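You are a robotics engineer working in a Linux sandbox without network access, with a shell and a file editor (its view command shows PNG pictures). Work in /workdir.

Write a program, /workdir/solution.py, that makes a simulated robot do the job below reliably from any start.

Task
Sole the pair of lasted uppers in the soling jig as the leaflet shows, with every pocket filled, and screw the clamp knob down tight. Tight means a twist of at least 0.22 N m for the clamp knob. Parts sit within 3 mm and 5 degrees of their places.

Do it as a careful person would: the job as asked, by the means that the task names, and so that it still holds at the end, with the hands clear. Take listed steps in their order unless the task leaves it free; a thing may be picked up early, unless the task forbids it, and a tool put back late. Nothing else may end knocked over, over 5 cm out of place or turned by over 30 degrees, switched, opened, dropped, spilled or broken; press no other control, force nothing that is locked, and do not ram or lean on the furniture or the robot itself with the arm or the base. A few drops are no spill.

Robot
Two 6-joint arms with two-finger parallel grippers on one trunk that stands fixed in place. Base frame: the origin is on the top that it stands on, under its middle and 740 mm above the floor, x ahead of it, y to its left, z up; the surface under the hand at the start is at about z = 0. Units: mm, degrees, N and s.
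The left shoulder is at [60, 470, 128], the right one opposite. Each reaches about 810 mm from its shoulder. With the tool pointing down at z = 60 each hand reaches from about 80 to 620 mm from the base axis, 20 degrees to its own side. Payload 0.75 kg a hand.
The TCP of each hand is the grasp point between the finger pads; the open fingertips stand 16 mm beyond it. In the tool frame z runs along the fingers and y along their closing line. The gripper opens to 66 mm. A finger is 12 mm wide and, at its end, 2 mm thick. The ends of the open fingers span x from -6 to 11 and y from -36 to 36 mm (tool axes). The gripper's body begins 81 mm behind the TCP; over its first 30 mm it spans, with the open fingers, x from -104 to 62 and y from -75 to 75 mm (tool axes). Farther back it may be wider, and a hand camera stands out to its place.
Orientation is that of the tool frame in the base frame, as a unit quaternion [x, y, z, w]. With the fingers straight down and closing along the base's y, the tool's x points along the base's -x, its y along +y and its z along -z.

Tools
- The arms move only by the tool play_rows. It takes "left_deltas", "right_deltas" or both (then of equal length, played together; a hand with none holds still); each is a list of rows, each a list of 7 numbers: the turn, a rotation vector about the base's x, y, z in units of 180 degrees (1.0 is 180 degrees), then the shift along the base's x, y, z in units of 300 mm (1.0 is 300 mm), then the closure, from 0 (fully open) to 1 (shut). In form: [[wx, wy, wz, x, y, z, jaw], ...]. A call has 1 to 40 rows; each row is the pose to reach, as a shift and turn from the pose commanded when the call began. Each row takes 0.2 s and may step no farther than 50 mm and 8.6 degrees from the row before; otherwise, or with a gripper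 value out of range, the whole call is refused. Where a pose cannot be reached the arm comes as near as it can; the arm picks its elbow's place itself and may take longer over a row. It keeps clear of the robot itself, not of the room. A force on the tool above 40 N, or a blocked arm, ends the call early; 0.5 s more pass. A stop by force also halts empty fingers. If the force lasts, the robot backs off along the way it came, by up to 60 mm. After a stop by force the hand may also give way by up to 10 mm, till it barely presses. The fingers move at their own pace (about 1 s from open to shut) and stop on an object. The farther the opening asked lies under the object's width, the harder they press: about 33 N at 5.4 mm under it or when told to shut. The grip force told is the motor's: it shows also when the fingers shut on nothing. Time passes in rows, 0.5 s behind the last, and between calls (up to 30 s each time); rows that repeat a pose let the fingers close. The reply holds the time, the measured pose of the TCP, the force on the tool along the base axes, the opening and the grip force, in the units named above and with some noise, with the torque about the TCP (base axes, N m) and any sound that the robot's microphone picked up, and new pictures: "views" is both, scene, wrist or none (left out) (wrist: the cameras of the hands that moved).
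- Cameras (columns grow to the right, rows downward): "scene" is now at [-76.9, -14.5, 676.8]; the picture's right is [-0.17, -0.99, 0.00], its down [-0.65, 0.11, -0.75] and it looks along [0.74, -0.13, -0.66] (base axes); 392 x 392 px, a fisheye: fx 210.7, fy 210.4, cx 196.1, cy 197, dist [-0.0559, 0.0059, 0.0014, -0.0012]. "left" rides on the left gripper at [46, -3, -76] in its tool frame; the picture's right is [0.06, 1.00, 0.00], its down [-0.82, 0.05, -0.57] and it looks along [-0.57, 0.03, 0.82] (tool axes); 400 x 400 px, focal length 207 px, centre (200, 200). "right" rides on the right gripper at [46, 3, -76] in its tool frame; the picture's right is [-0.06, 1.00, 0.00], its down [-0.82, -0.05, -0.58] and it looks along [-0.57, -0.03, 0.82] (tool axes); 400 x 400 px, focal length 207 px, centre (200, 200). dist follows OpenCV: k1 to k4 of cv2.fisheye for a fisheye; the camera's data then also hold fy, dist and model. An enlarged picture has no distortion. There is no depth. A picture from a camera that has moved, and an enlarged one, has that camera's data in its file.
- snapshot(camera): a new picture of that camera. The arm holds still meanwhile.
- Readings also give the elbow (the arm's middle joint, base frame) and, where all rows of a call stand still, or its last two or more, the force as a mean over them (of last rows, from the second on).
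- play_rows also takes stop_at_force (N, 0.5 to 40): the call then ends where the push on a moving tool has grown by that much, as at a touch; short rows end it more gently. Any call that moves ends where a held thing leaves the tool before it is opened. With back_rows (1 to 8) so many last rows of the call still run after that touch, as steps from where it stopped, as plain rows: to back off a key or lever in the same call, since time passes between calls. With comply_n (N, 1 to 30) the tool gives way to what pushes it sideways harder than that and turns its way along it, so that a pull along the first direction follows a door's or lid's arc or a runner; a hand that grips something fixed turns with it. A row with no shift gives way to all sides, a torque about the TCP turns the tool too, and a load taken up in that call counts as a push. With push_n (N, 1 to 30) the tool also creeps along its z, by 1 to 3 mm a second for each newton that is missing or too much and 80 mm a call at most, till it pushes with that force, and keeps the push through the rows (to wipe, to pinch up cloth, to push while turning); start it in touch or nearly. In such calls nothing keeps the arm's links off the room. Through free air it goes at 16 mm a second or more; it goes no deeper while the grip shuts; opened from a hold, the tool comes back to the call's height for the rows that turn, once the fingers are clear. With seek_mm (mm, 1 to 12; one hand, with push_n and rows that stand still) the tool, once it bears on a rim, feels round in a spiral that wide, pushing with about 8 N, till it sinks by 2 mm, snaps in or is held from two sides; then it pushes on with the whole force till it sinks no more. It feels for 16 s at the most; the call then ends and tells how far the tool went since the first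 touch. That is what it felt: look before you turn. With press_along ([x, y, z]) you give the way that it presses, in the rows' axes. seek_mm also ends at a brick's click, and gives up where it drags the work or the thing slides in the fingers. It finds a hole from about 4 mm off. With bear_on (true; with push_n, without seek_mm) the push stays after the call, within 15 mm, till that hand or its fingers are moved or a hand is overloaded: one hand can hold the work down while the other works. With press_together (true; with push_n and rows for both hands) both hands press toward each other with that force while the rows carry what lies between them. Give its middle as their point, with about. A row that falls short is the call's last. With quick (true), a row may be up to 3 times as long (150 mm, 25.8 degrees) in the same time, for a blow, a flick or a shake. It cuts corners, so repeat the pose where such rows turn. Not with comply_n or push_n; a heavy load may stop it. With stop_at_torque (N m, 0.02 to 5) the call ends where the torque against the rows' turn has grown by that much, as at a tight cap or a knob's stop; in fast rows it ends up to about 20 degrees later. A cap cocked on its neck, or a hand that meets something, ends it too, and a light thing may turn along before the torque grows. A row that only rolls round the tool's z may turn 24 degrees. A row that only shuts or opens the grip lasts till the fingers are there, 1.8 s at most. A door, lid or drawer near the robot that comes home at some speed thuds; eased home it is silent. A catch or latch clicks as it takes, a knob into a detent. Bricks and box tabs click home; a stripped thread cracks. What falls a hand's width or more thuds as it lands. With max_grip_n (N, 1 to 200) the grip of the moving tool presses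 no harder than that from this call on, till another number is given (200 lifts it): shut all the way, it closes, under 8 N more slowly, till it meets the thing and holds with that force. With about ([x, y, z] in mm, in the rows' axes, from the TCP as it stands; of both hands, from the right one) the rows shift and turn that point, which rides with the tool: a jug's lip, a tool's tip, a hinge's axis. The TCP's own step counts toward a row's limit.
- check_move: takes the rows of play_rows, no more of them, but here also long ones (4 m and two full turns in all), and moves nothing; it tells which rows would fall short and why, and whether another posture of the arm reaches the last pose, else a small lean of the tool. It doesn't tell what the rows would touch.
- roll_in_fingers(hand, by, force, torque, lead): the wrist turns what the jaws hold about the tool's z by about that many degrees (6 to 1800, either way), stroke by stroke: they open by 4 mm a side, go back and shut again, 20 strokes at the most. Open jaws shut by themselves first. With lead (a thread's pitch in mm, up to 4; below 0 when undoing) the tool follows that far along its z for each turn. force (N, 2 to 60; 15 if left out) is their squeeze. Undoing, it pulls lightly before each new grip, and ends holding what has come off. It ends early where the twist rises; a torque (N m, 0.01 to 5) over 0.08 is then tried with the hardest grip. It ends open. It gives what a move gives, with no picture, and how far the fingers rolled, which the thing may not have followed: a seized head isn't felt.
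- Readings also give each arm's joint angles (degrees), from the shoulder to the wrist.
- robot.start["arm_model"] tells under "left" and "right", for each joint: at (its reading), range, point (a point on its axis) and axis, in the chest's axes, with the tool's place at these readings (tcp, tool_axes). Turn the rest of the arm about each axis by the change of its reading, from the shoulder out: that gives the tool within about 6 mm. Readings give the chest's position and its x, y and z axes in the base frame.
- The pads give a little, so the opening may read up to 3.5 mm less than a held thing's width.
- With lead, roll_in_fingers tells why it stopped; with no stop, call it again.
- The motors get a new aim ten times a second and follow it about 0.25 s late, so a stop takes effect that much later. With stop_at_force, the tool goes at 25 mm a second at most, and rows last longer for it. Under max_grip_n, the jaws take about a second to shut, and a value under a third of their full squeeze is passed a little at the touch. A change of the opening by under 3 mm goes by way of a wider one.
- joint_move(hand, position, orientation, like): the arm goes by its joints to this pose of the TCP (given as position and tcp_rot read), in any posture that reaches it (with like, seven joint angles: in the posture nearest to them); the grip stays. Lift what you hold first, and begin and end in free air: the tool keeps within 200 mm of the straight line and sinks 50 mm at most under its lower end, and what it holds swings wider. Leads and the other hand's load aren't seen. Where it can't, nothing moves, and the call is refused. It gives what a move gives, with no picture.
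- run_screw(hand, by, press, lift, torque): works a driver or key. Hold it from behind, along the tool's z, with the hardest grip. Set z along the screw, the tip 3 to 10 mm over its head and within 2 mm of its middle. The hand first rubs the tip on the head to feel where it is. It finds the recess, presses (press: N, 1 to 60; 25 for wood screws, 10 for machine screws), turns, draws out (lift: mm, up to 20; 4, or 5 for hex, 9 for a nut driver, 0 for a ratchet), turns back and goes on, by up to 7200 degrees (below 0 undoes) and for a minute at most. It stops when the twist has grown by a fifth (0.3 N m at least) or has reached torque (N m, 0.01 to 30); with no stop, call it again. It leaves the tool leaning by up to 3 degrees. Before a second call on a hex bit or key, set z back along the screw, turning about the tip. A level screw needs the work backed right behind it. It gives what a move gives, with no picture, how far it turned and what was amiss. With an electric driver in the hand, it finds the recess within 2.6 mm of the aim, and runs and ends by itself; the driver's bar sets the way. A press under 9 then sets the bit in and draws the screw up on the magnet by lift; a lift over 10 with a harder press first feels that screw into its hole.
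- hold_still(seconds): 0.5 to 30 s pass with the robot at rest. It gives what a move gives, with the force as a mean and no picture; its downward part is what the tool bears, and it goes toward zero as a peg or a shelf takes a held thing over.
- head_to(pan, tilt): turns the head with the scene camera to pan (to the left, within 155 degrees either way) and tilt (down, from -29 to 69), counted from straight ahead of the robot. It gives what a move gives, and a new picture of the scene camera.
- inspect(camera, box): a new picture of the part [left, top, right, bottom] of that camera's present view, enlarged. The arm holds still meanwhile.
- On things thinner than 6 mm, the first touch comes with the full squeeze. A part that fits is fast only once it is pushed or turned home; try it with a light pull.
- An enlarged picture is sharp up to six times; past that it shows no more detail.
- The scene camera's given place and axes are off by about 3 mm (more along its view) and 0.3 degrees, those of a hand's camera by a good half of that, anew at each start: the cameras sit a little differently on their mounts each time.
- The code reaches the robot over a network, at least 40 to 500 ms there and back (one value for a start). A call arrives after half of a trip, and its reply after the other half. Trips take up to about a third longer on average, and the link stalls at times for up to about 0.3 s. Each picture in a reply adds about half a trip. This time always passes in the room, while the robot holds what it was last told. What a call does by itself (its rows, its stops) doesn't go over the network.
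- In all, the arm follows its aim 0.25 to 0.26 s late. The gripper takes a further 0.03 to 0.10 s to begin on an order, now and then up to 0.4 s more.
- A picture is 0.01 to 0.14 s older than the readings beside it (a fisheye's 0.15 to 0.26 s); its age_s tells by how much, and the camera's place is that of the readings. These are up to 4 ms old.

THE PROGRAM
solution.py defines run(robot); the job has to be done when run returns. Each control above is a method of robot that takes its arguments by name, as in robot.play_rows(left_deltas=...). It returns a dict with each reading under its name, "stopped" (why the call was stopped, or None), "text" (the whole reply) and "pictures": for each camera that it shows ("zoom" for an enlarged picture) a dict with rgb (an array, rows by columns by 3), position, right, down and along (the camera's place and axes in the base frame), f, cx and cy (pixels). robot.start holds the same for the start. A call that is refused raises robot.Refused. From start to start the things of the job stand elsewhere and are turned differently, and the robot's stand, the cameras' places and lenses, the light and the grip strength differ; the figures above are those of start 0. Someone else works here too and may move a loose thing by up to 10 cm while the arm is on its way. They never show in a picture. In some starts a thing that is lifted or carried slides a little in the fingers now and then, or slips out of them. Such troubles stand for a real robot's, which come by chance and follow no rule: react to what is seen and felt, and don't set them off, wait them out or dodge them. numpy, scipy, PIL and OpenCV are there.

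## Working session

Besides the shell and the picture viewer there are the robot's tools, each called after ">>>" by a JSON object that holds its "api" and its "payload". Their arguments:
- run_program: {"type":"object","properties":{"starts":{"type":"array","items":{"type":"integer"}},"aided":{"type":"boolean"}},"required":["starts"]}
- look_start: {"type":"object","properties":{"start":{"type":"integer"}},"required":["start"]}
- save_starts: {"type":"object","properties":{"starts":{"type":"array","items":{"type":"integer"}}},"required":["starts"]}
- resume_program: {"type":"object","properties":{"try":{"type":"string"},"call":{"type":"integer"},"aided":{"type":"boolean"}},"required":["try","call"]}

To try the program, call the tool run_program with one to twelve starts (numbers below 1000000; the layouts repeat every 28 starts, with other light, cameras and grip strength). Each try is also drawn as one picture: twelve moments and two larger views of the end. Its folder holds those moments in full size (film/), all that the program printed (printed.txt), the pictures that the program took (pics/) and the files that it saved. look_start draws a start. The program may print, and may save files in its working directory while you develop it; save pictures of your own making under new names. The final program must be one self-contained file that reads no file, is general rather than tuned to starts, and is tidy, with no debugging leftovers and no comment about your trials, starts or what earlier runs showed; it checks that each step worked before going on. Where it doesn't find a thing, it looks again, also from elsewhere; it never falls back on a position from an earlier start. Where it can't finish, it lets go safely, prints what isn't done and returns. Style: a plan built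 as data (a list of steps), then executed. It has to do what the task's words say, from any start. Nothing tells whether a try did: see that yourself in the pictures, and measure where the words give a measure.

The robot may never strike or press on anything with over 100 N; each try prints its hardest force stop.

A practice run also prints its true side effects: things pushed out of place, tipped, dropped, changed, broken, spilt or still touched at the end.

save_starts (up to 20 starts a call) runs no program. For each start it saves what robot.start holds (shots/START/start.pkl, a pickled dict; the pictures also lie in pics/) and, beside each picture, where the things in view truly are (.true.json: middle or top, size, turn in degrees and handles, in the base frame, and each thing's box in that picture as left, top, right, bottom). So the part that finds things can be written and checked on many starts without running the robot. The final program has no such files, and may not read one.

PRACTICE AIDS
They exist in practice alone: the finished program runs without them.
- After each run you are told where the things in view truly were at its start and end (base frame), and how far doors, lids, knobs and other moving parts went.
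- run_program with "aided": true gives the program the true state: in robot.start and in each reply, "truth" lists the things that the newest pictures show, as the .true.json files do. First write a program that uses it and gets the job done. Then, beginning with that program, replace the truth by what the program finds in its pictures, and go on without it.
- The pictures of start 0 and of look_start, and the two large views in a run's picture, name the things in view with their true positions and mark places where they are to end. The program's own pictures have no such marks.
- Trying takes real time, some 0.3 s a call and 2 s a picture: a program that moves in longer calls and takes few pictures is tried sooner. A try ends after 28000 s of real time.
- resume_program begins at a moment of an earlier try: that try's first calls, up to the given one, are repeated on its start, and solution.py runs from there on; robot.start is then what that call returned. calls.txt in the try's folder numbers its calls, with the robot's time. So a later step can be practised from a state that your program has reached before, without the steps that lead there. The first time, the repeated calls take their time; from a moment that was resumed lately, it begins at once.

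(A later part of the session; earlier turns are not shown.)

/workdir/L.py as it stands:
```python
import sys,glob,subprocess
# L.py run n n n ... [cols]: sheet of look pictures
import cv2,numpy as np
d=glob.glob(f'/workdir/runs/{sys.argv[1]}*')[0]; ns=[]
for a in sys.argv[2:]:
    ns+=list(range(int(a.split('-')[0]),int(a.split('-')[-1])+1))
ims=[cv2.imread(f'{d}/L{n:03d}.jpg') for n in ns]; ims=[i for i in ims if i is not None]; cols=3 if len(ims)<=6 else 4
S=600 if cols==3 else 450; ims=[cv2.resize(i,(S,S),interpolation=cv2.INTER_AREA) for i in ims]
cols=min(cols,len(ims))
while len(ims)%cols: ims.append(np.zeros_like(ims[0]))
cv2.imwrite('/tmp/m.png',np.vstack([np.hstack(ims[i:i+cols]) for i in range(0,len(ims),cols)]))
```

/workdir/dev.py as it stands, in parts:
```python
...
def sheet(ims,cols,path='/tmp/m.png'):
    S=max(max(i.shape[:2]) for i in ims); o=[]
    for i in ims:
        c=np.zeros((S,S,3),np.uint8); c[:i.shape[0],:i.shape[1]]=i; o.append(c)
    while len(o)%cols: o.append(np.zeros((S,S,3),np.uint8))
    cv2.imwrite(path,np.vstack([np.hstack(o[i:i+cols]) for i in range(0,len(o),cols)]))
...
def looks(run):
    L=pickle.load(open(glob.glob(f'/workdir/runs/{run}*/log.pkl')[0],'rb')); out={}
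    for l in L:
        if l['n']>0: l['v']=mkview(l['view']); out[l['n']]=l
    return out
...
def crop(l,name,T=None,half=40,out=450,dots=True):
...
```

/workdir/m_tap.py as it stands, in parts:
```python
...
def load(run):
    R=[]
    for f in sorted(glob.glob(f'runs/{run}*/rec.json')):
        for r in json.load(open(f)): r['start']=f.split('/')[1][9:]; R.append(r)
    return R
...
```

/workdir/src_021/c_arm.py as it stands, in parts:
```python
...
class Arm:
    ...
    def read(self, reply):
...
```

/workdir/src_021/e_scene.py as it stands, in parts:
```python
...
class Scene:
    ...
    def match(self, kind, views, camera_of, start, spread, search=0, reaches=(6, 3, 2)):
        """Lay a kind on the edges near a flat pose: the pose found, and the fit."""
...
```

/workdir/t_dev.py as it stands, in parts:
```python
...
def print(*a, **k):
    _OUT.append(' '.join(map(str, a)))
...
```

View /tmp/m.png

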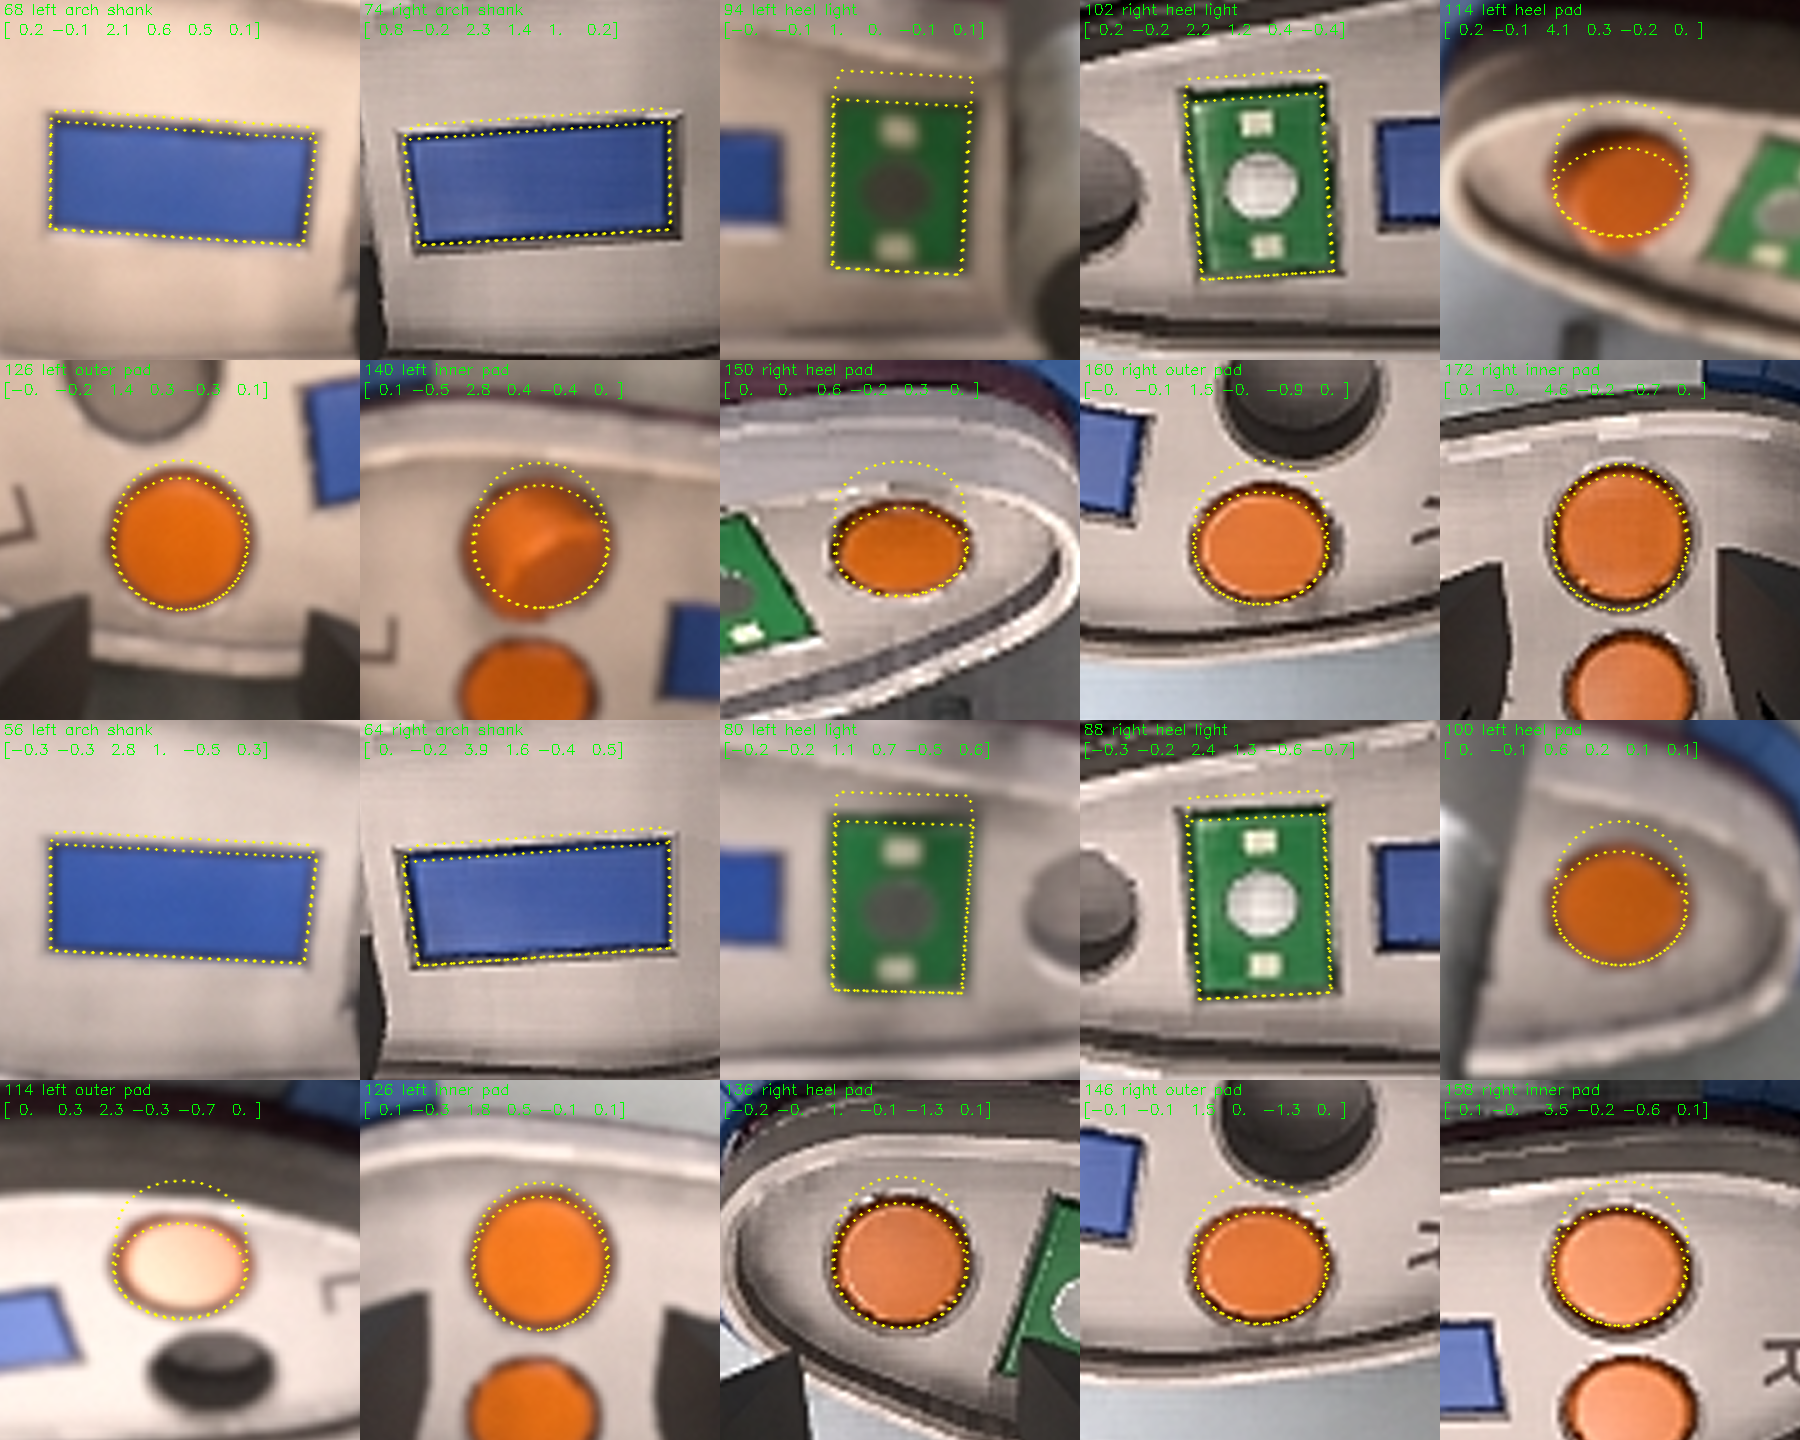

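```bash
cd /workdir; grep -l "left the tool" runs/*/out.txt; for f in $(grep -l "left the tool" runs/*/out.txt); do echo $f; grep -B4 -m2 "STOP.*left the tool" $f | cut -c1-200; done; grep -c "" runs/021_start10/calls.txt; sed -n 34,44p runs/021_start10/calls.txt | cut -c1-200;  sed -n 34,44p runs/023_start10/calls.txt | cut -c1-200; grep -h "not where it should" runs/02*/out.txt | sort | uniq -c
```

```text
runs/020_start5/out.txt
runs/021_start10/out.txt
runs/021_start4/out.txt
runs/023_start10/out.txt
runs/023_start18/out.txt
runs/020_start5/out.txt
knob [365.44 -20.07 142.56]
  gap 0.0 -> 34.6 32.6N z 174.9 F [-3.12 -3.97 -4.21]
 shut j6 -40.2 aim -40.0 tq -0.01 gap 34.6 grip 32.6 p [ 1.15 -1.07 32.31] F [-3.12 -3.97 -4.21] t 161
 turn j6 4.2 aim 5.0 tq -0.08 gap 34.6 grip 33.1 p [ 0.67 -1.47 32.21] F [10.5 13.6  6.3] t 162
  STOP play_rows stopped in row 6 (right hand): the held thing left the tool; the commanded pose is now the measured one
runs/021_start10/out.txt
  choice left outsole 0 [339. 162.] left cost 2.7 w 56 lean 6 
  L11 t outsole 0:0.81/351 sur 3.4 arm [-2.6 -1.2  0.5] own [-1.6  0.9  0.   0.  -0.   0. ]
  L12 t outsole 0:0.81/430 sur 0.7 arm [ 0.   0.  -0.1] own [ 0.3 -0.1 -0.   0.  -0.  -0.1]
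  gap 0.0 -> 56.3 20.3N z 18.0 F [-2.33  2.8   4.33]
  STOP play_rows stopped in row 4 (left hand): the held thing left the tool; the commanded pose is now the measured one
runs/021_start4/out.txt
  choice cushion pad 13 [ 52. 129.] left cost 4.2 w 18 lean 0 
  L87 hion pad 13:0.96/38 sur 0.4 arm [0.1 0.  0.1] own [-0.1 -1.2  0.  -0.  -0.   0.1]
  L88 hion pad 13:0.87/55 sur 0.5 arm [-0.  -0.  -0.2] own [ 0.   0.1 -0.  -0.  -0.  -0.4]
  gap 0.0 -> 16.7 32.9N z 24.8 F [-0.23 -5.21 -1.71]
  STOP play_rows stopped in row 16 (left hand): the held thing left the tool; the commanded pose is now the measured one
runs/023_start10/out.txt
  choice left outsole 0 [339. 162.] left cost 2.7 w 56 lean 6 
  L11 t outsole 0:0.81/348 sur 3.4 arm [-2.8 -1.4  0.3] own [-1.8  0.6  0.   0.  -0.  -0. ]
  L12 t outsole 0:0.83/431 sur 0.7 arm [-0.   0.2 -0. ] own [ 0.2 -0.1 -0.   0.  -0.  -0.2]
  gap 0.0 -> 56.5 19.9N z 17.5 F [0.26 1.36 5.68]
  STOP play_rows stopped in row 5 (left hand): the held thing left the tool; the commanded pose is now the measured one
runs/023_start18/out.txt
  STOP play_rows stopped in row 5 (right hand): the force on the tool passed its limit at 40 N (the readings are from after the stop); the commanded pose is now the measured one
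right midsole: the move was stopped: stopped in row 5 (right hand): the force on the tool passed its limit at 40 N (the readings are from after the stop); the commanded pose is now the measured one
  STOP play_rows stopped in row 3 (right hand): the force on the tool passed its limit at 40 N (the readings are from after the stop); the commanded pose is now the measured one
right midsole: the move was stopped: stopped in row 3 (right hand): the force on the tool passed its limit at 40 N (the readings are from after the stop); the commanded pose is now the measured one
  STOP play_rows stopped in row 13 (right hand): the held thing left the tool; the commanded pose is now the measured one
167
34 87.7 s play_rows
35 87.9 s snapshot
36 89.5 s play_rows
37 91.0 s play_rows
38 93.4 s play_rows
39 94.4 s play_rows
40 96.0 s play_rows
41 96.8 s joint_move
42 101.0 s play_rows
43 102.1 s head_to
44 102.3 s inspect
34 89.4 s play_rows
35 89.5 s snapshot
36 91.1 s play_rows
37 92.6 s play_rows
38 94.0 s play_rows
39 96.3 s play_rows
40 97.3 s play_rows
41 98.9 s play_rows
42 99.7 s joint_move
43 105.0 s play_rows
44 106.1 s head_to
      2 left arch shank: the arch shank is not where it should be
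      2 left midsole: the left midsole is not where it should be
      1 left upper: the lasted left upper is not where it should be
```

```bash
cd /workdir; ls runs/021_start10 | grep -v '^L\|state' ; python - <<'EOF'
import re,glob
# size of in-hand changes between consecutive looks
for f in sorted(glob.glob('/workdir/runs/02[01]_*/out.txt')):
    held=False
    for l in open(f):
        if l.startswith('=='): step=l[3:l.index(' call')]
        if l.startswith('  gap 0.0'): held=True; k=0
        elif l.startswith('  gap'): held=False
        m=re.match(r'  L(\d+) .*?:(\S+)/.* own \[(.*)\]',l)
        if m and held:
            v=[float(x) for x in m.group(3).split()]; k+=1
            if (max(map(abs,v[:3]))>3.3 or max(map(abs,v[3:]))>4): print(f[14:-8],step,k,m.group(1),m.group(2),v)
EOF
```

```text
calls.txt
film
film.png
log.pkl
out.txt
pics
printed.txt
solution.py
021_start12 left heel light 1 53 0.77 [1.8, 0.1, -0.1, -0.1, -4.3, 0.0]
021_start12 left cap 1 152 0.76 [0.8, 0.1, 4.6, 0.7, 0.0, -0.8]
021_start12 press bar 1 170 0.83 [-0.1, 0.1, 4.0, 0.2, 0.1, 0.3]
021_start2 left arch shank 1 37 0.80 [2.6, 0.0, 0.9, -0.2, -4.3, -0.2]
021_start2 right arch shank 1 43 0.82 [0.2, 0.0, -1.2, -0.1, -4.6, 0.3]
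021_start3 left arch shank 1 37 0.73 [-0.4, 0.0, -0.6, -0.3, -4.4, -0.3]
021_start3 right arch shank 1 43 0.80 [1.8, 0.1, -0.2, 0.3, -4.3, 0.4]
021_start4 left arch shank 1 39 0.71 [0.8, -0.0, -1.3, -0.5, -4.3, -0.4]
021_start4 left arch shank 2 40 0.71 [0.8, -0.0, -1.3, -0.5, -4.4, -0.4]
021_start4 left arch shank 3 41 0.71 [0.8, -0.0, -1.3, -0.5, -4.4, -0.4]
021_start6 left arch shank 1 41 0.76 [1.9, 0.2, 1.1, 0.1, -4.4, 0.3]
021_start6 right arch shank 1 47 0.64 [-0.5, 0.6, 0.5, 0.2, -4.6, -0.4]
021_start6 right arch shank 2 48 0.64 [-0.5, 0.5, 0.6, 0.1, -4.6, -0.4]
021_start6 right arch shank 3 49 0.64 [-0.5, 0.5, 0.6, 0.1, -4.6, -0.4]
021_start7 left arch shank 1 43 0.72 [-0.7, -0.0, -1.3, -0.3, -4.3, -0.6]
021_start7 left arch shank 2 44 0.72 [-0.7, -0.0, -1.3, -0.3, -4.3, -0.6]
021_start7 left arch shank 3 45 0.72 [-0.7, -0.0, -1.3, -0.3, -4.3, -0.6]
021_start7 left heel pad 1 107 0.72 [-3.4, -0.0, -0.8, 0.2, -1.8, 0.2]
021_start7 right upper 2 204 0.73 [-0.9, -0.1, -0.6, -0.7, -6.3, 0.4]
021_start7 clamp knob 2 247 0.58 [-5.8, -0.0, 0.7, 0.3, -1.8, -0.6]
021_start7 clamp knob 3 248 0.58 [-5.8, -0.0, 0.7, 0.3, -1.8, -0.6]
021_start8 left arch shank 1 47 0.67 [0.8, 0.0, -0.1, 0.0, -4.4, -0.2]
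021_start8 left arch shank 2 48 0.67 [0.8, 0.0, -0.1, 0.0, -4.4, -0.2]
021_start8 left arch shank 3 49 0.67 [0.8, 0.0, -0.1, 0.0, -4.4, -0.2]
021_start9 left arch shank 1 39 0.66 [-2.2, -0.1, -1.2, -0.2, -4.8, -0.1]
021_start9 left arch shank 2 40 0.66 [-2.2, -0.1, -1.2, -0.2, -4.9, -0.1]
021_start9 left arch shank 3 41 0.66 [-2.2, -0.1, -1.2, -0.2, -4.9, -0.1]
021_start9 right arch shank 1 59 0.74 [0.4, -0.1, -0.4, 0.4, -4.3, -0.2]
021_start9 left heel light 1 69 0.72 [0.3, 0.1, 0.1, 0.1, -4.7, -0.1]
```

```bash
cd /workdir; cat > m_c.py <<'EOF'
exec(open('m_ref.py').read())
# m_c.py half run n n n run n n : crops round the first thing in focus
half=float(sys.argv[1]); ims=[]
for a in sys.argv[2:]:
    if '_' in a: L=looks(a); continue
    for n in range(int(a.split('-')[0]),int(a.split('-')[-1])+1):
        l=L[n]; ims.append(crop(l,l['focus'][0],half=half,out=450))
sheet(ims,4)
EOF
python m_c.py 30 021_start3 36 37 38 39 021_start2 37 38 021_start12 52 53 54 55 021_start9 39 69
```

```text
(no output)
```

View /tmp/m.png

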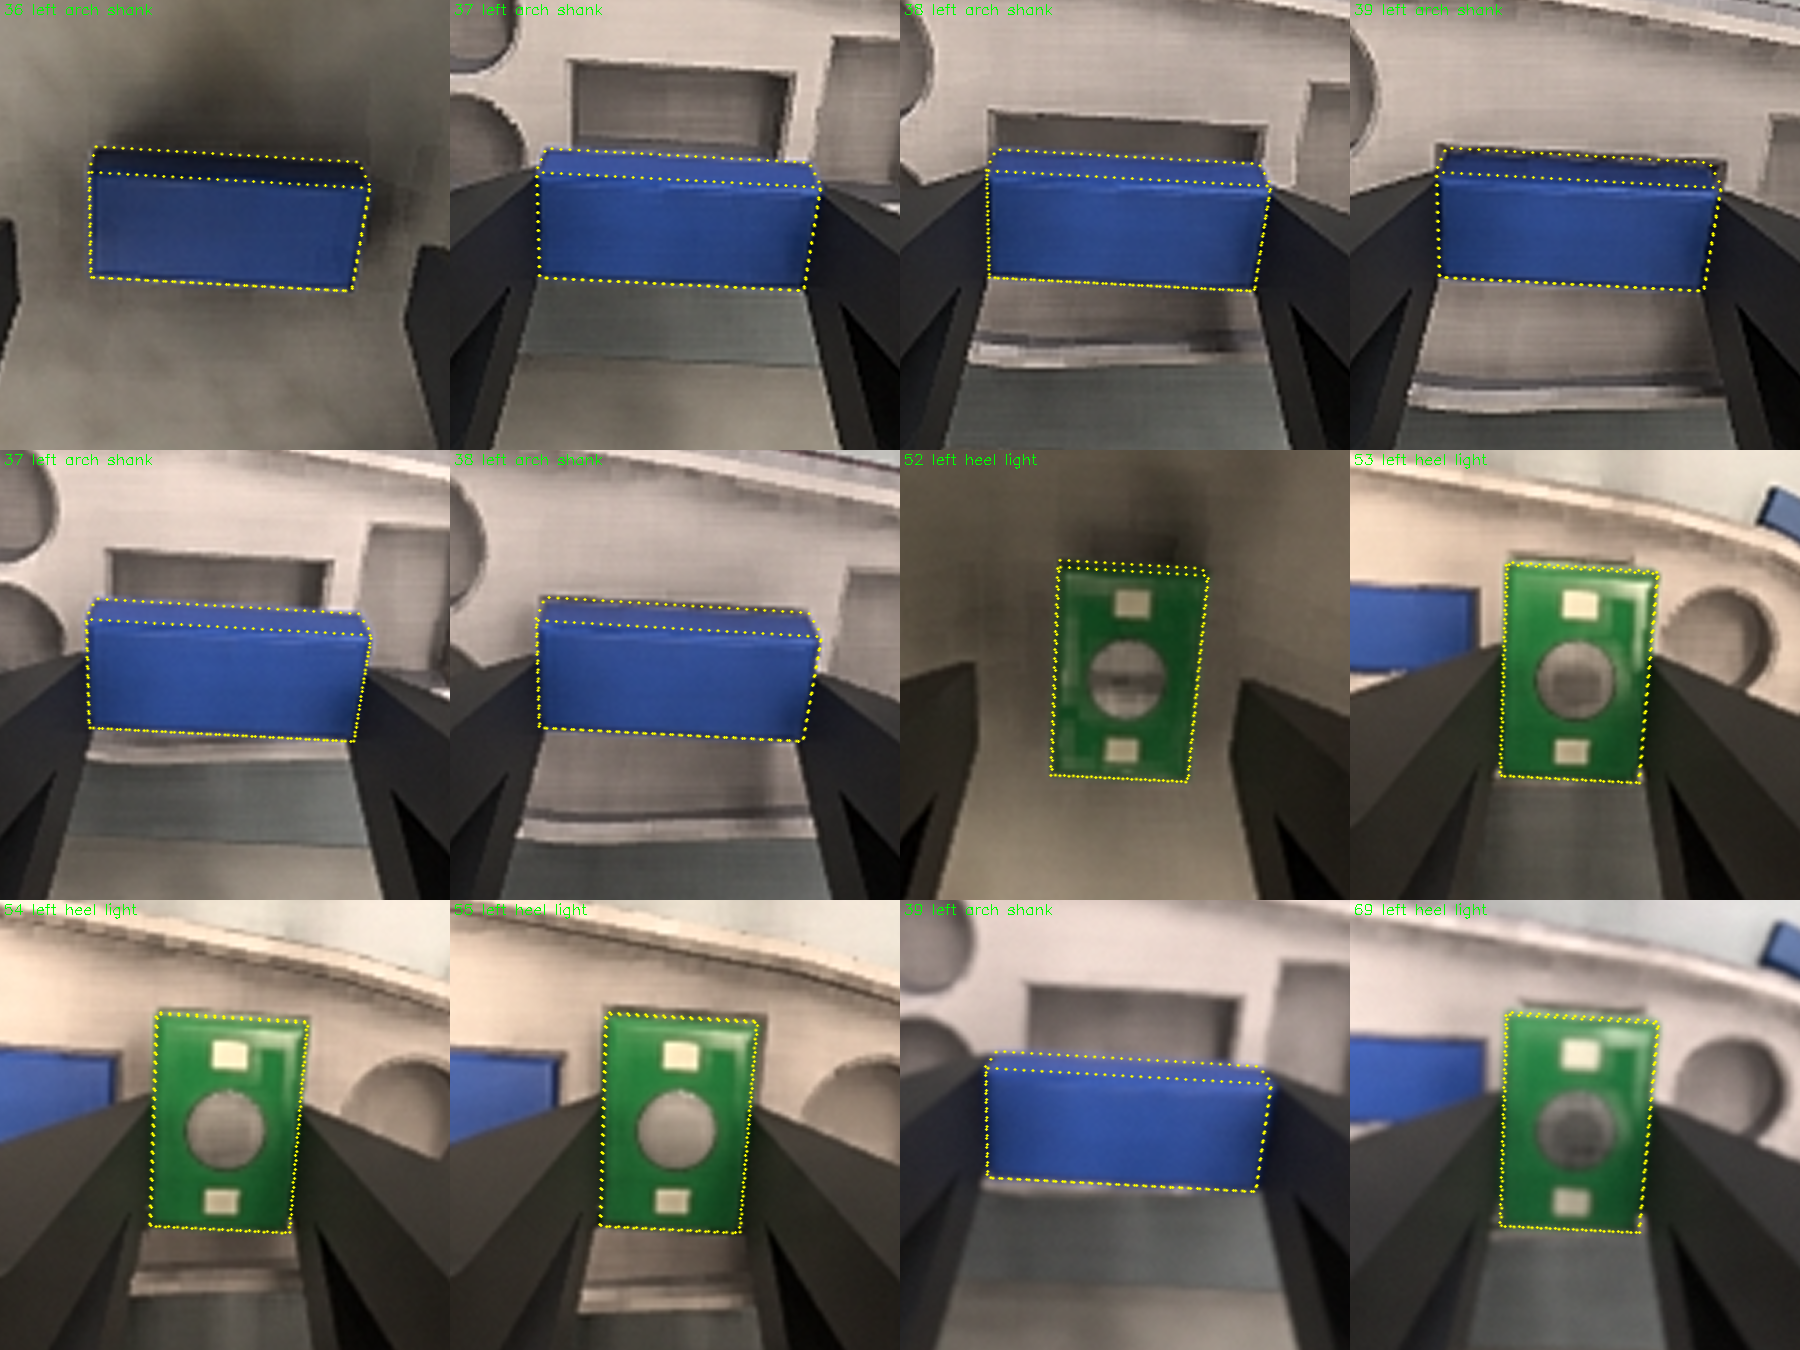

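```bash
cd /workdir; python - <<'EOF'
import json,numpy as np
np.set_printoptions(precision=1,suppress=True,linewidth=200)
for s in (2,9):
    R=json.load(open(f'runs/023_start{s}/rec.json'))
    for r in R:
        if ('upper' in r['step'] or 'cap' in r['step']) and (s==2 or 'left' in r['step']) and r['k']<12:
            print(s,r['step'][:7],r['k'],'d',r['dither'],np.array(r['offset']),'hov',np.array(r['s0']['miss'])[[0,1,2,4,5]],'end',np.array(r['s3']['miss']),'p',round(r['proud'],1),'sc',round(r['score'],2),r['s3']['n'])
EOF
```

```text
2 left up 0 d 0.0 [0. 0.] hov [-1.1  0.3  6.5  0.3 -0. ] end [-2.8  0.7  0.4  0.5 -0.1  0.3] p 0.7 sc 0.76 438
2 left up 1 d 0.3 [-1.  -1.2] hov [-0.8 -1.4  7.8 -0.  -0.2] end [-1.   1.2  0.7  0.9 -0.2  0.8] p 1.2 sc 0.72 444
2 left up 2 d 0.0 [-1.9  0.2] hov [-1.5  1.3  6.5  0.1  0.2] end [-3.9 -0.1  4.9  0.2  0.9  0.2] p 6.1 sc 0.71 450
2 left up 3 d 0.3 [-1.6  0.8] hov [-2.   0.3 10.2 -0.1 -0. ] end [-5.7  0.6  4.3 -0.1  1.4  0.6] p 6.1 sc 0.72 456
2 left up 4 d 0.0 [-1.4  0.5] hov [-0.8  1.1  8.6  0.1 -0.1] end [-3.6  0.6  3.9  0.3  1.2 -0. ] p 5.5 sc 0.71 462
2 left up 5 d 0.3 [ 0.5 -0.7] hov [-0.3 -1.1  6.7  0.2  0.1] end [-2.4  0.8  3.8  0.3  1.1  0.2] p 5.3 sc 0.66 468
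2 left up 6 d 0.0 [-1.1 -0.6] hov [-1.4 -0.2  8.6 -0.  -0.2] end [-2.8  0.8  3.7  0.2  1.1  0.6] p 5.1 sc 0.66 474
2 left up 7 d 0.3 [-1.3 -0.8] hov [-1.  -1.1  8.5 -0.   0.1] end [-4.7 -2.7  4.9 -0.6  0.7 -0.5] p 5.9 sc 0.68 480
2 left up 8 d 0.0 [ 0.2 -0.8] hov [-0.5 -0.3  6.3  0.2 -0. ] end [-3.2 -2.8  4.8 -1.   0.9 -0. ] p 6.0 sc 0.68 486
2 left up 9 d 0.3 [1.  0.1] hov [1.4 0.6 7.8 0.1 0.2] end [-2.3  0.3  3.6 -0.3  1.2  0.2] p 5.2 sc 0.7 492
2 left up 10 d 0.0 [0. 0.] hov [ 0.3  0.3  7.7 -0.  -0.1] end [-3.8 -2.2  5.  -0.9  0.8  0.2] p 6.1 sc 0.66 498
2 left up 11 d 0.3 [0. 0.] hov [-0.2 -0.6  7.6  0.1  0.1] end [-3.7 -2.3  5.1 -0.3  0.9 -0.6] p 6.4 sc 0.68 504
2 right u 0 d 0.0 [0. 0.] hov [-1.2 -0.7  6.1  0.2  0. ] end [-1.3  0.1 -0.3 -0.1  0.1  0.1] p -0.2 sc 0.73 520
2 right u 1 d 0.3 [-0.7 -1.5] hov [-1.4 -3.   5.8  0.4  0.1] end [-0.1 -1.5 -0.2 -0.9 -0.2 -0. ] p 0.3 sc 0.73 524
2 right u 2 d 0.0 [-1.7 -1.2] hov [-3.2 -1.3  6.6  0.1  0.2] end [-4.3  0.8  4.9  0.4  0.6  0.1] p 5.7 sc 0.7 530
2 right u 3 d 0.3 [1.2 1. ] hov [ 1.   0.5  9.6  0.  -0.2] end [ 0.6  0.2 -0.1 -0.1 -0.2 -0.1] p 0.1 sc 0.69 534
2 right u 4 d 0.0 [ 0.4 -0.3] hov [ 0.3  0.2  9.8 -0.1  0.3] end [-1.8  1.2  4.3  0.4  1.2 -0.1] p 5.8 sc 0.74 536
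2 right u 5 d 0.3 [ 1.1 -0.2] hov [-0.7 -1.7  5.3  0.4  0. ] end [ 0.6  0.5  0.1 -0.  -0.  -0.1] p 0.1 sc 0.78 538
2 right u 6 d 0.0 [-1.6  1. ] hov [-1.8  1.7  8.8  0.1  0.3] end [-2.9  1.9  4.6  0.5  0.9 -0.4] p 5.8 sc 0.75 540
2 right u 7 d 0.3 [-0.8 -1.1] hov [-0.2 -2.1 11.6  0.1  0. ] end [-2.7 -0.7  3.5  0.   1.2 -0.5] p 5.0 sc 0.77 542
2 right u 8 d 0.0 [-0.3  0.4] hov [ 0.9 -0.6  8.4 -0.1  0.5] end [-1.6 -0.2  4.7 -0.1  0.6 -0.4] p 5.4 sc 0.72 546
2 right u 9 d 0.3 [-0.1  0.9] hov [-1.   1.7  8.1  0.1  0.3] end [-1.6  1.3  4.5  0.3  0.8 -0.2] p 5.5 sc 0.7 550
2 right u 10 d 0.0 [0. 0.] hov [-0.2  1.5 11.5 -0.3 -0.3] end [-2.4  2.3  4.9  0.3  0.5  0.4] p 5.5 sc 0.74 552
2 right u 11 d 0.3 [0. 0.] hov [-0.6  0.5 10.7 -0.2  0.2] end [-2.2  1.5  3.9  0.8  0.8 -0.5] p 5.0 sc 0.75 554
2 left ca 0 d 0.0 [-0.  0.] hov [ 0.5 -0.8 11.1 -0.5 -0. ] end [-3.7 -2.4  4.7 -1.2 -0.9  0. ] p 5.2 sc 0.8 562
2 left ca 1 d 0.3 [-2.1 -0.7] hov [-2.  -0.5  9.1  0.   0.2] end [-6.7 -1.7  6.5 -0.6 -0.9 -0.2] p 7.0 sc 0.76 564
2 left ca 2 d 0.0 [-0.1 -0.9] hov [-1.1 -0.8  8.7  0.1 -0.1] end [-4.3 -2.2  7.3 -0.5 -0.7 -0.2] p 7.6 sc 0.77 566
2 left ca 3 d 0.3 [ 2.  -0.8] hov [ 1.9 -0.6  9.5  0.1  0.2] end [-2.1  0.   5.7 -0.4 -0.5  0. ] p 6.0 sc 0.79 568
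2 left ca 4 d 0.0 [1.4 1.1] hov [ 1.9  0.8 13.8 -0.6 -0.1] end [-2.9 -0.6  6.9 -0.8 -0.4 -0.1] p 7.2 sc 0.8 570
2 left ca 5 d 0.3 [ 0.3 -0.9] hov [ 0.8 -0.7  7.7  0.1 -0.1] end [-3.7 -1.6  7.7 -1.  -0.4  0.1] p 8.1 sc 0.79 572
2 left ca 6 d 0.0 [2.1 0.5] hov [ 2.9  1.3  7.8  0.3 -0.1] end [-2.2  0.2  5.8 -0.8 -0.5 -0.1] p 6.2 sc 0.8 574
2 left ca 7 d 0.3 [0.5 0.1] hov [0.6 1.3 6.8 0.2 0. ] end [-5.1  0.1  9.1 -0.8 -0.3 -0.2] p 9.3 sc 0.79 576
2 left ca 8 d 0.0 [-1.7 -1. ] hov [-2.4  0.2 10.2 -0.  -0.2] end [-1.1 -1.7  7.3 -0.9 -0.6 -0.1] p 7.6 sc 0.79 578
2 left ca 9 d 0.3 [ 1.9 -0.6] hov [ 0.9 -1.6  6.9  0.1  0. ] end [ 1.9 -2.5  8.7 -1.3 -0.5 -0.3] p 9.2 sc 0.76 580
2 left ca 10 d 0.0 [0. 0.] hov [0.1 0.5 8.7 0.  0.1] end [-3.  -1.3  6.9 -0.9 -0.7  0. ] p 7.3 sc 0.8 582
2 left ca 11 d 0.3 [0. 0.] hov [-0.2  0.1  8.2  0.1  0.2] end [-4.6 -1.9  7.9 -0.9 -0.4  0.1] p 8.2 sc 0.8 584
2 right c 0 d 0.0 [0. 0.] hov [ 0.5 -0.8  8.5 -0.2 -0.3] end [-0.7  1.7  1.   0.1  1.   0.5] p 1.4 sc 0.86 620
2 right c 1 d 0.3 [ 0.5 -0.2] hov [-0.6  1.  10.3 -0.1  0.1] end [-0.3  0.8  0.6  0.1  1.  -0. ] p 1.0 sc 0.79 622
2 right c 2 d 0.0 [-0.7 -1.8] hov [ 0.1 -2.   9.5 -0.1  0.4] end [-0.5  0.3  0.5  0.3  0.5 -0.1] p 0.8 sc 0.79 624
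2 right c 3 d 0.3 [0.2 1.8] hov [ 0.2  1.7 10.6 -0.2 -0. ] end [-0.2  2.3  0.6 -0.3  0.1 -0.1] p 0.6 sc 0.78 626
2 right c 4 d 0.0 [-1.5 -0.2] hov [-1.6 -0.  10.5 -0.1  0. ] end [-1.   0.8  0.3  0.1 -0.  -0.2] p 0.4 sc 0.81 628
2 right c 5 d 0.3 [ 0.2 -1.1] hov [-0.  -1.2  9.4 -0.  -0.1] end [ 0.2  0.2  0.4 -0.2 -0.1  0.4] p 0.5 sc 0.82 630
2 right c 6 d 0.0 [-0.1  1.5] hov [ 0.   1.5  9.4 -0.1 -0.2] end [ 0.2  2.   5.3  0.4 -0.5  0.3] p 5.5 sc 0.81 632
2 right c 7 d 0.3 [-1.6 -0. ] hov [-2.1  0.3 10.3 -0.   0.1] end [-1.   0.5  0.6 -0.1 -0.5 -0.2] p 0.8 sc 0.82 634
2 right c 8 d 0.0 [ 1.3 -0.1] hov [ 1.4  0.6  9.7 -0.1  0.2] end [-0.1  0.9  0.8 -0.2  0.5 -0.1] p 1.1 sc 0.81 636
2 right c 9 d 0.3 [-0.2  1.3] hov [ 0.2  1.3  9.4 -0.2 -0.2] end [-0.7  1.5  0.7 -0.5  0.1 -0.1] p 0.8 sc 0.82 638
2 right c 10 d 0.0 [0. 0.] hov [-0.4  1.1 11.2 -0.1 -0.1] end [-0.1  0.9  0.7  0.1 -0.2  0.4] p 0.8 sc 0.82 640
9 left up 0 d 0.0 [ 0. -0.] hov [ 0.1 -0.1  9.2 -0.1  0.1] end [-0.2  0.7  1.7  0.5 -1.   0.3] p 3.0 sc 0.67 419
9 left up 1 d 0.3 [0.  0.8] hov [-0.5  2.4  8.1  0.1  0.3] end [ 1.1  1.2  0.3  0.1 -0.4  0.2] p 0.8 sc 0.65 425
9 left up 2 d 0.0 [ 2.1 -0.5] hov [ 2.2 -1.5 10.1 -0.1 -0.1] end [ 3.3  0.1  3.9  0.2 -1.5 -0. ] p 5.8 sc 0.67 431
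9 left up 3 d 0.3 [ 0.2 -0.2] hov [ 0.4 -1.1  9.9 -0.1  0. ] end [ 1.1  1.1  1.8  0.3 -1.3  0.6] p 3.4 sc 0.63 437
9 left up 4 d 0.0 [0.7 0.5] hov [ 1.1  0.8  9.6 -0.1 -0. ] end [ 2.1 -2.   4.8 -0.8 -0.9 -0.6] p 6.2 sc 0.64 443
9 left up 5 d 0.3 [-1.9 -0.5] hov [-2.9 -0.6  8.1  0.2 -0.2] end [ 0.5  1.   0.2  0.3 -0.2  0.3] p 0.4 sc 0.66 449
9 left up 6 d 0.0 [ 0.1 -1.8] hov [ 0.7 -1.6 11.6 -0.3  0.1] end [-0.1 -4.3  6.1 -1.2 -0.2  0.4] p 6.7 sc 0.62 455
9 left up 7 d 0.3 [1.6 0. ] hov [ 1.  -0.8  7.6  0.2 -0.2] end [ 2.1  0.8  2.4 -0.1 -1.5  0.5] p 4.3 sc 0.66 461
9 left up 8 d 0.0 [ 0.3 -0.1] hov [ 0.8 -0.3 10.2 -0.2 -0.1] end [ 0.7  1.1  0.   0.1 -0.1  0.6] p 0.1 sc 0.64 467
9 left up 9 d 0.3 [-0.3  1.4] hov [-1.3  1.6  7.   0.1 -0.2] end [ 1.3  2.1  0.5  0.2 -0.3  0.3] p 1.0 sc 0.62 473
9 left up 10 d 0.0 [0. 0.] hov [-0.6  0.1  8.3  0.2  0.1] end [ 1.3 -4.4  5.5 -1.6 -0.3  0.1] p 6.5 sc 0.65 479
9 left up 11 d 0.3 [0. 0.] hov [ 0.4 -0.   9.1 -0.1 -0.2] end [-0.9  1.9  1.5  0.5 -1.2  0.5] p 3.1 sc 0.66 485
9 left ca 0 d 0.0 [ 0. -0.] hov [ 0.1  0.1  9.6 -0.2 -0.1] end [-0.3  1.   5.1 -0.1  0.  -0.1] p 5.1 sc 0.69 540
9 left ca 1 d 0.3 [-0.6 -1.6] hov [-0.3 -2.1 13.4 -0.6  0.1] end [-0.5 -0.7  6.  -0.4 -0.3  0.1] p 6.2 sc 0.68 546
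9 left ca 2 d 0.0 [-1.2  1.5] hov [-0.8  0.7 13.  -0.5 -0.1] end [ 1.4  0.9  6.  -0.7 -0.4 -0.1] p 6.2 sc 0.68 552
9 left ca 3 d 0.3 [ 0.2 -1.8] hov [-0.  -1.8  8.4  0.3 -0.1] end [ 0.2 -2.1  5.9 -0.7 -0.5  0.1] p 6.2 sc 0.68 558
9 left ca 4 d 0.0 [-0.6 -0.6] hov [-0.9 -0.5  9.9 -0.   0. ] end [ 0.3 -1.5  4.9 -0.8 -0.6  0. ] p 5.2 sc 0.7 564
9 left ca 5 d 0.3 [-0.6 -0.1] hov [-0.3  1.   7.4  0.3 -0. ] end [ 0.   0.6  6.9 -0.8 -0.5  0.1] p 7.2 sc 0.7 570
9 left ca 6 d 0.0 [ 0.8 -0. ] hov [ 0.   0.3  8.9 -0.  -0.1] end [ 5.2 -1.6  6.9 -0.6 -0.5  0.3] p 7.1 sc 0.69 576
9 left ca 7 d 0.3 [ 0.6 -0.6] hov [ 0.3 -0.7 11.  -0.1 -0.1] end [ 1.2 -0.3  4.8 -0.7 -0.3  0.1] p 5.0 sc 0.7 582
9 left ca 8 d 0.0 [-1.3 -1.6] hov [-1.5 -1.5  9.   0.4 -0.2] end [ 0.2 -2.2  6.  -1.  -0.6  0.2] p 6.4 sc 0.72 586
9 left ca 9 d 0.3 [-0.   0.2] hov [-0.5 -0.1  7.9  0.2 -0.1] end [ 0.7  0.4  4.1 -0.8 -0.5  0.1] p 4.4 sc 0.7 592
9 left ca 10 d 0.0 [0. 0.] hov [ 0.8 -0.9 11.8 -0.2 -0. ] end [ 0.3  0.2  4.3 -0.4 -0.3  0.1] p 4.5 sc 0.7 598
9 left ca 11 d 0.3 [0. 0.] hov [ 0.1 -0.3 11.3 -0.4 -0.1] end [ 3.2  0.7  4.7 -0.6 -0.4  0.1] p 4.9 sc 0.71 604
```

```bash
cd /workdir; grep -A3 -B3 "rests" runs/023_start9/out.txt | tail -32 | cut -c1-170; python L.py 023_start9 537 540 598 610 620 622
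```

```text
  choice lasted left upper 14 [477. 482.] left cost 2.6 w 18 lean 0 
  L405 ft upper 14:0.58/139 sur 0.8 arm [ 0.   0.  -0.2] own [-0.5  1.2 -0.  -0.   0.   2.1]
--
  L486 ft upper 14:0.69/165 sur 3.8 arm [ 0.5 -0.4 -0.6] own [ 1.2  0.2  2.  -1.6 -1.8  1.2]
  L487 ft upper 14:0.69/166 sur 3.8 arm [ 0.5 -0.4 -0.6] own [ 1.2  0.2  2.  -1.6 -1.8  1.2]
  L488 ft upper 14:0.69/166 sur 3.8 arm [ 0.5 -0.4 -0.6] own [ 1.2  0.2  2.  -1.6 -1.8  1.2]
   rests [ 1.2  0.2  2.  -1.6 -1.8  1.2]
== right upper call 1313 t 2869
  choice lasted right upper 15 [ 284. -470.] right cost 2.5 w 18 lean 0 
  L489 ht upper 15:0.70/132 sur 0.4 arm [0.  0.  0.1] own [-0.7 -0.1  0.   0.   0.   0.9]
--
  L528 ht upper 15:0.72/148 t midsole 3:0.34/65 sur 1.0 arm [-0.1 -0.  -0. ] own [ 0.1  0.  -0.  -0.1  0.3 -0. ]
  gap 23.5 -> 23.4 0.0N z 114.8 F [-6.89 -8.78 -2.39]
  L529 ht upper 15:0.82/160 sur 2.3 arm [-0.2 -0.1 -0.2] own [ 0.8  0.1  0.8  0.9 -0.5 -0.1]
   rests [ 0.8  0.1  0.8  0.9 -0.5 -0.1]
== left cap call 1427 t 3136
  choice press cap 17 [110. 166.] left cost 3.5 w 28 lean 0 
  L530 ress cap 17:0.91/92 sur 1.2 arm [-0.1 -0.2  0.3] own [ 2.2 -1.6  0.   0.   0.  -0.4]
--
  L616 ress cap 17:0.71/149 ft upper 14:0.64/84 sur 1.5 arm [-0.2  0.1  0. ] own [ 0.   0.  -0.2 -0.  -0.8 -0. ]
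  gap 33.3 -> 33.4 0.0N z 128.2 F [-1.53  2.51 -0.97]
  L617 ress cap 17:0.88/93 sur 2.3 arm [-0.1 -0.1  0. ] own [-0.3 -0.  -1.1 -0.9 -0.9 -0.2]
   rests [-0.3 -0.  -1.1 -0.9 -0.9 -0.2]
== right cap call 1564 t 3516
  choice press cap 16 [ 292. -302.] right cost 3.5 w 28 lean 0 
  L618 ress cap 16:0.93/90 sur 1.6 arm [ 0.2 -0.4  0.4] own [-0.9 -0.   0.  -0.  -0.  -0.1]
--
  L642 ress cap 16:0.84/141 ht upper 15:0.69/90 sur 2.0 arm [0.  0.2 0.1] own [-0.  -0.  -0.1  0.2 -0.6  0.1]
  gap 33.3 -> 33.2 0.1N z 132.2 F [-1.64 -2.1   2.28]
  L643 ress cap 16:0.90/85 sur 1.6 arm [-0.2 -0.2 -0.2] own [-0.2 -0.1  0.  -0.2 -0.5 -0.1]
   rests [-0.2 -0.1  0.  -0.2 -0.5 -0.1]
END calls 1681 t 3785.3 real 4996
```

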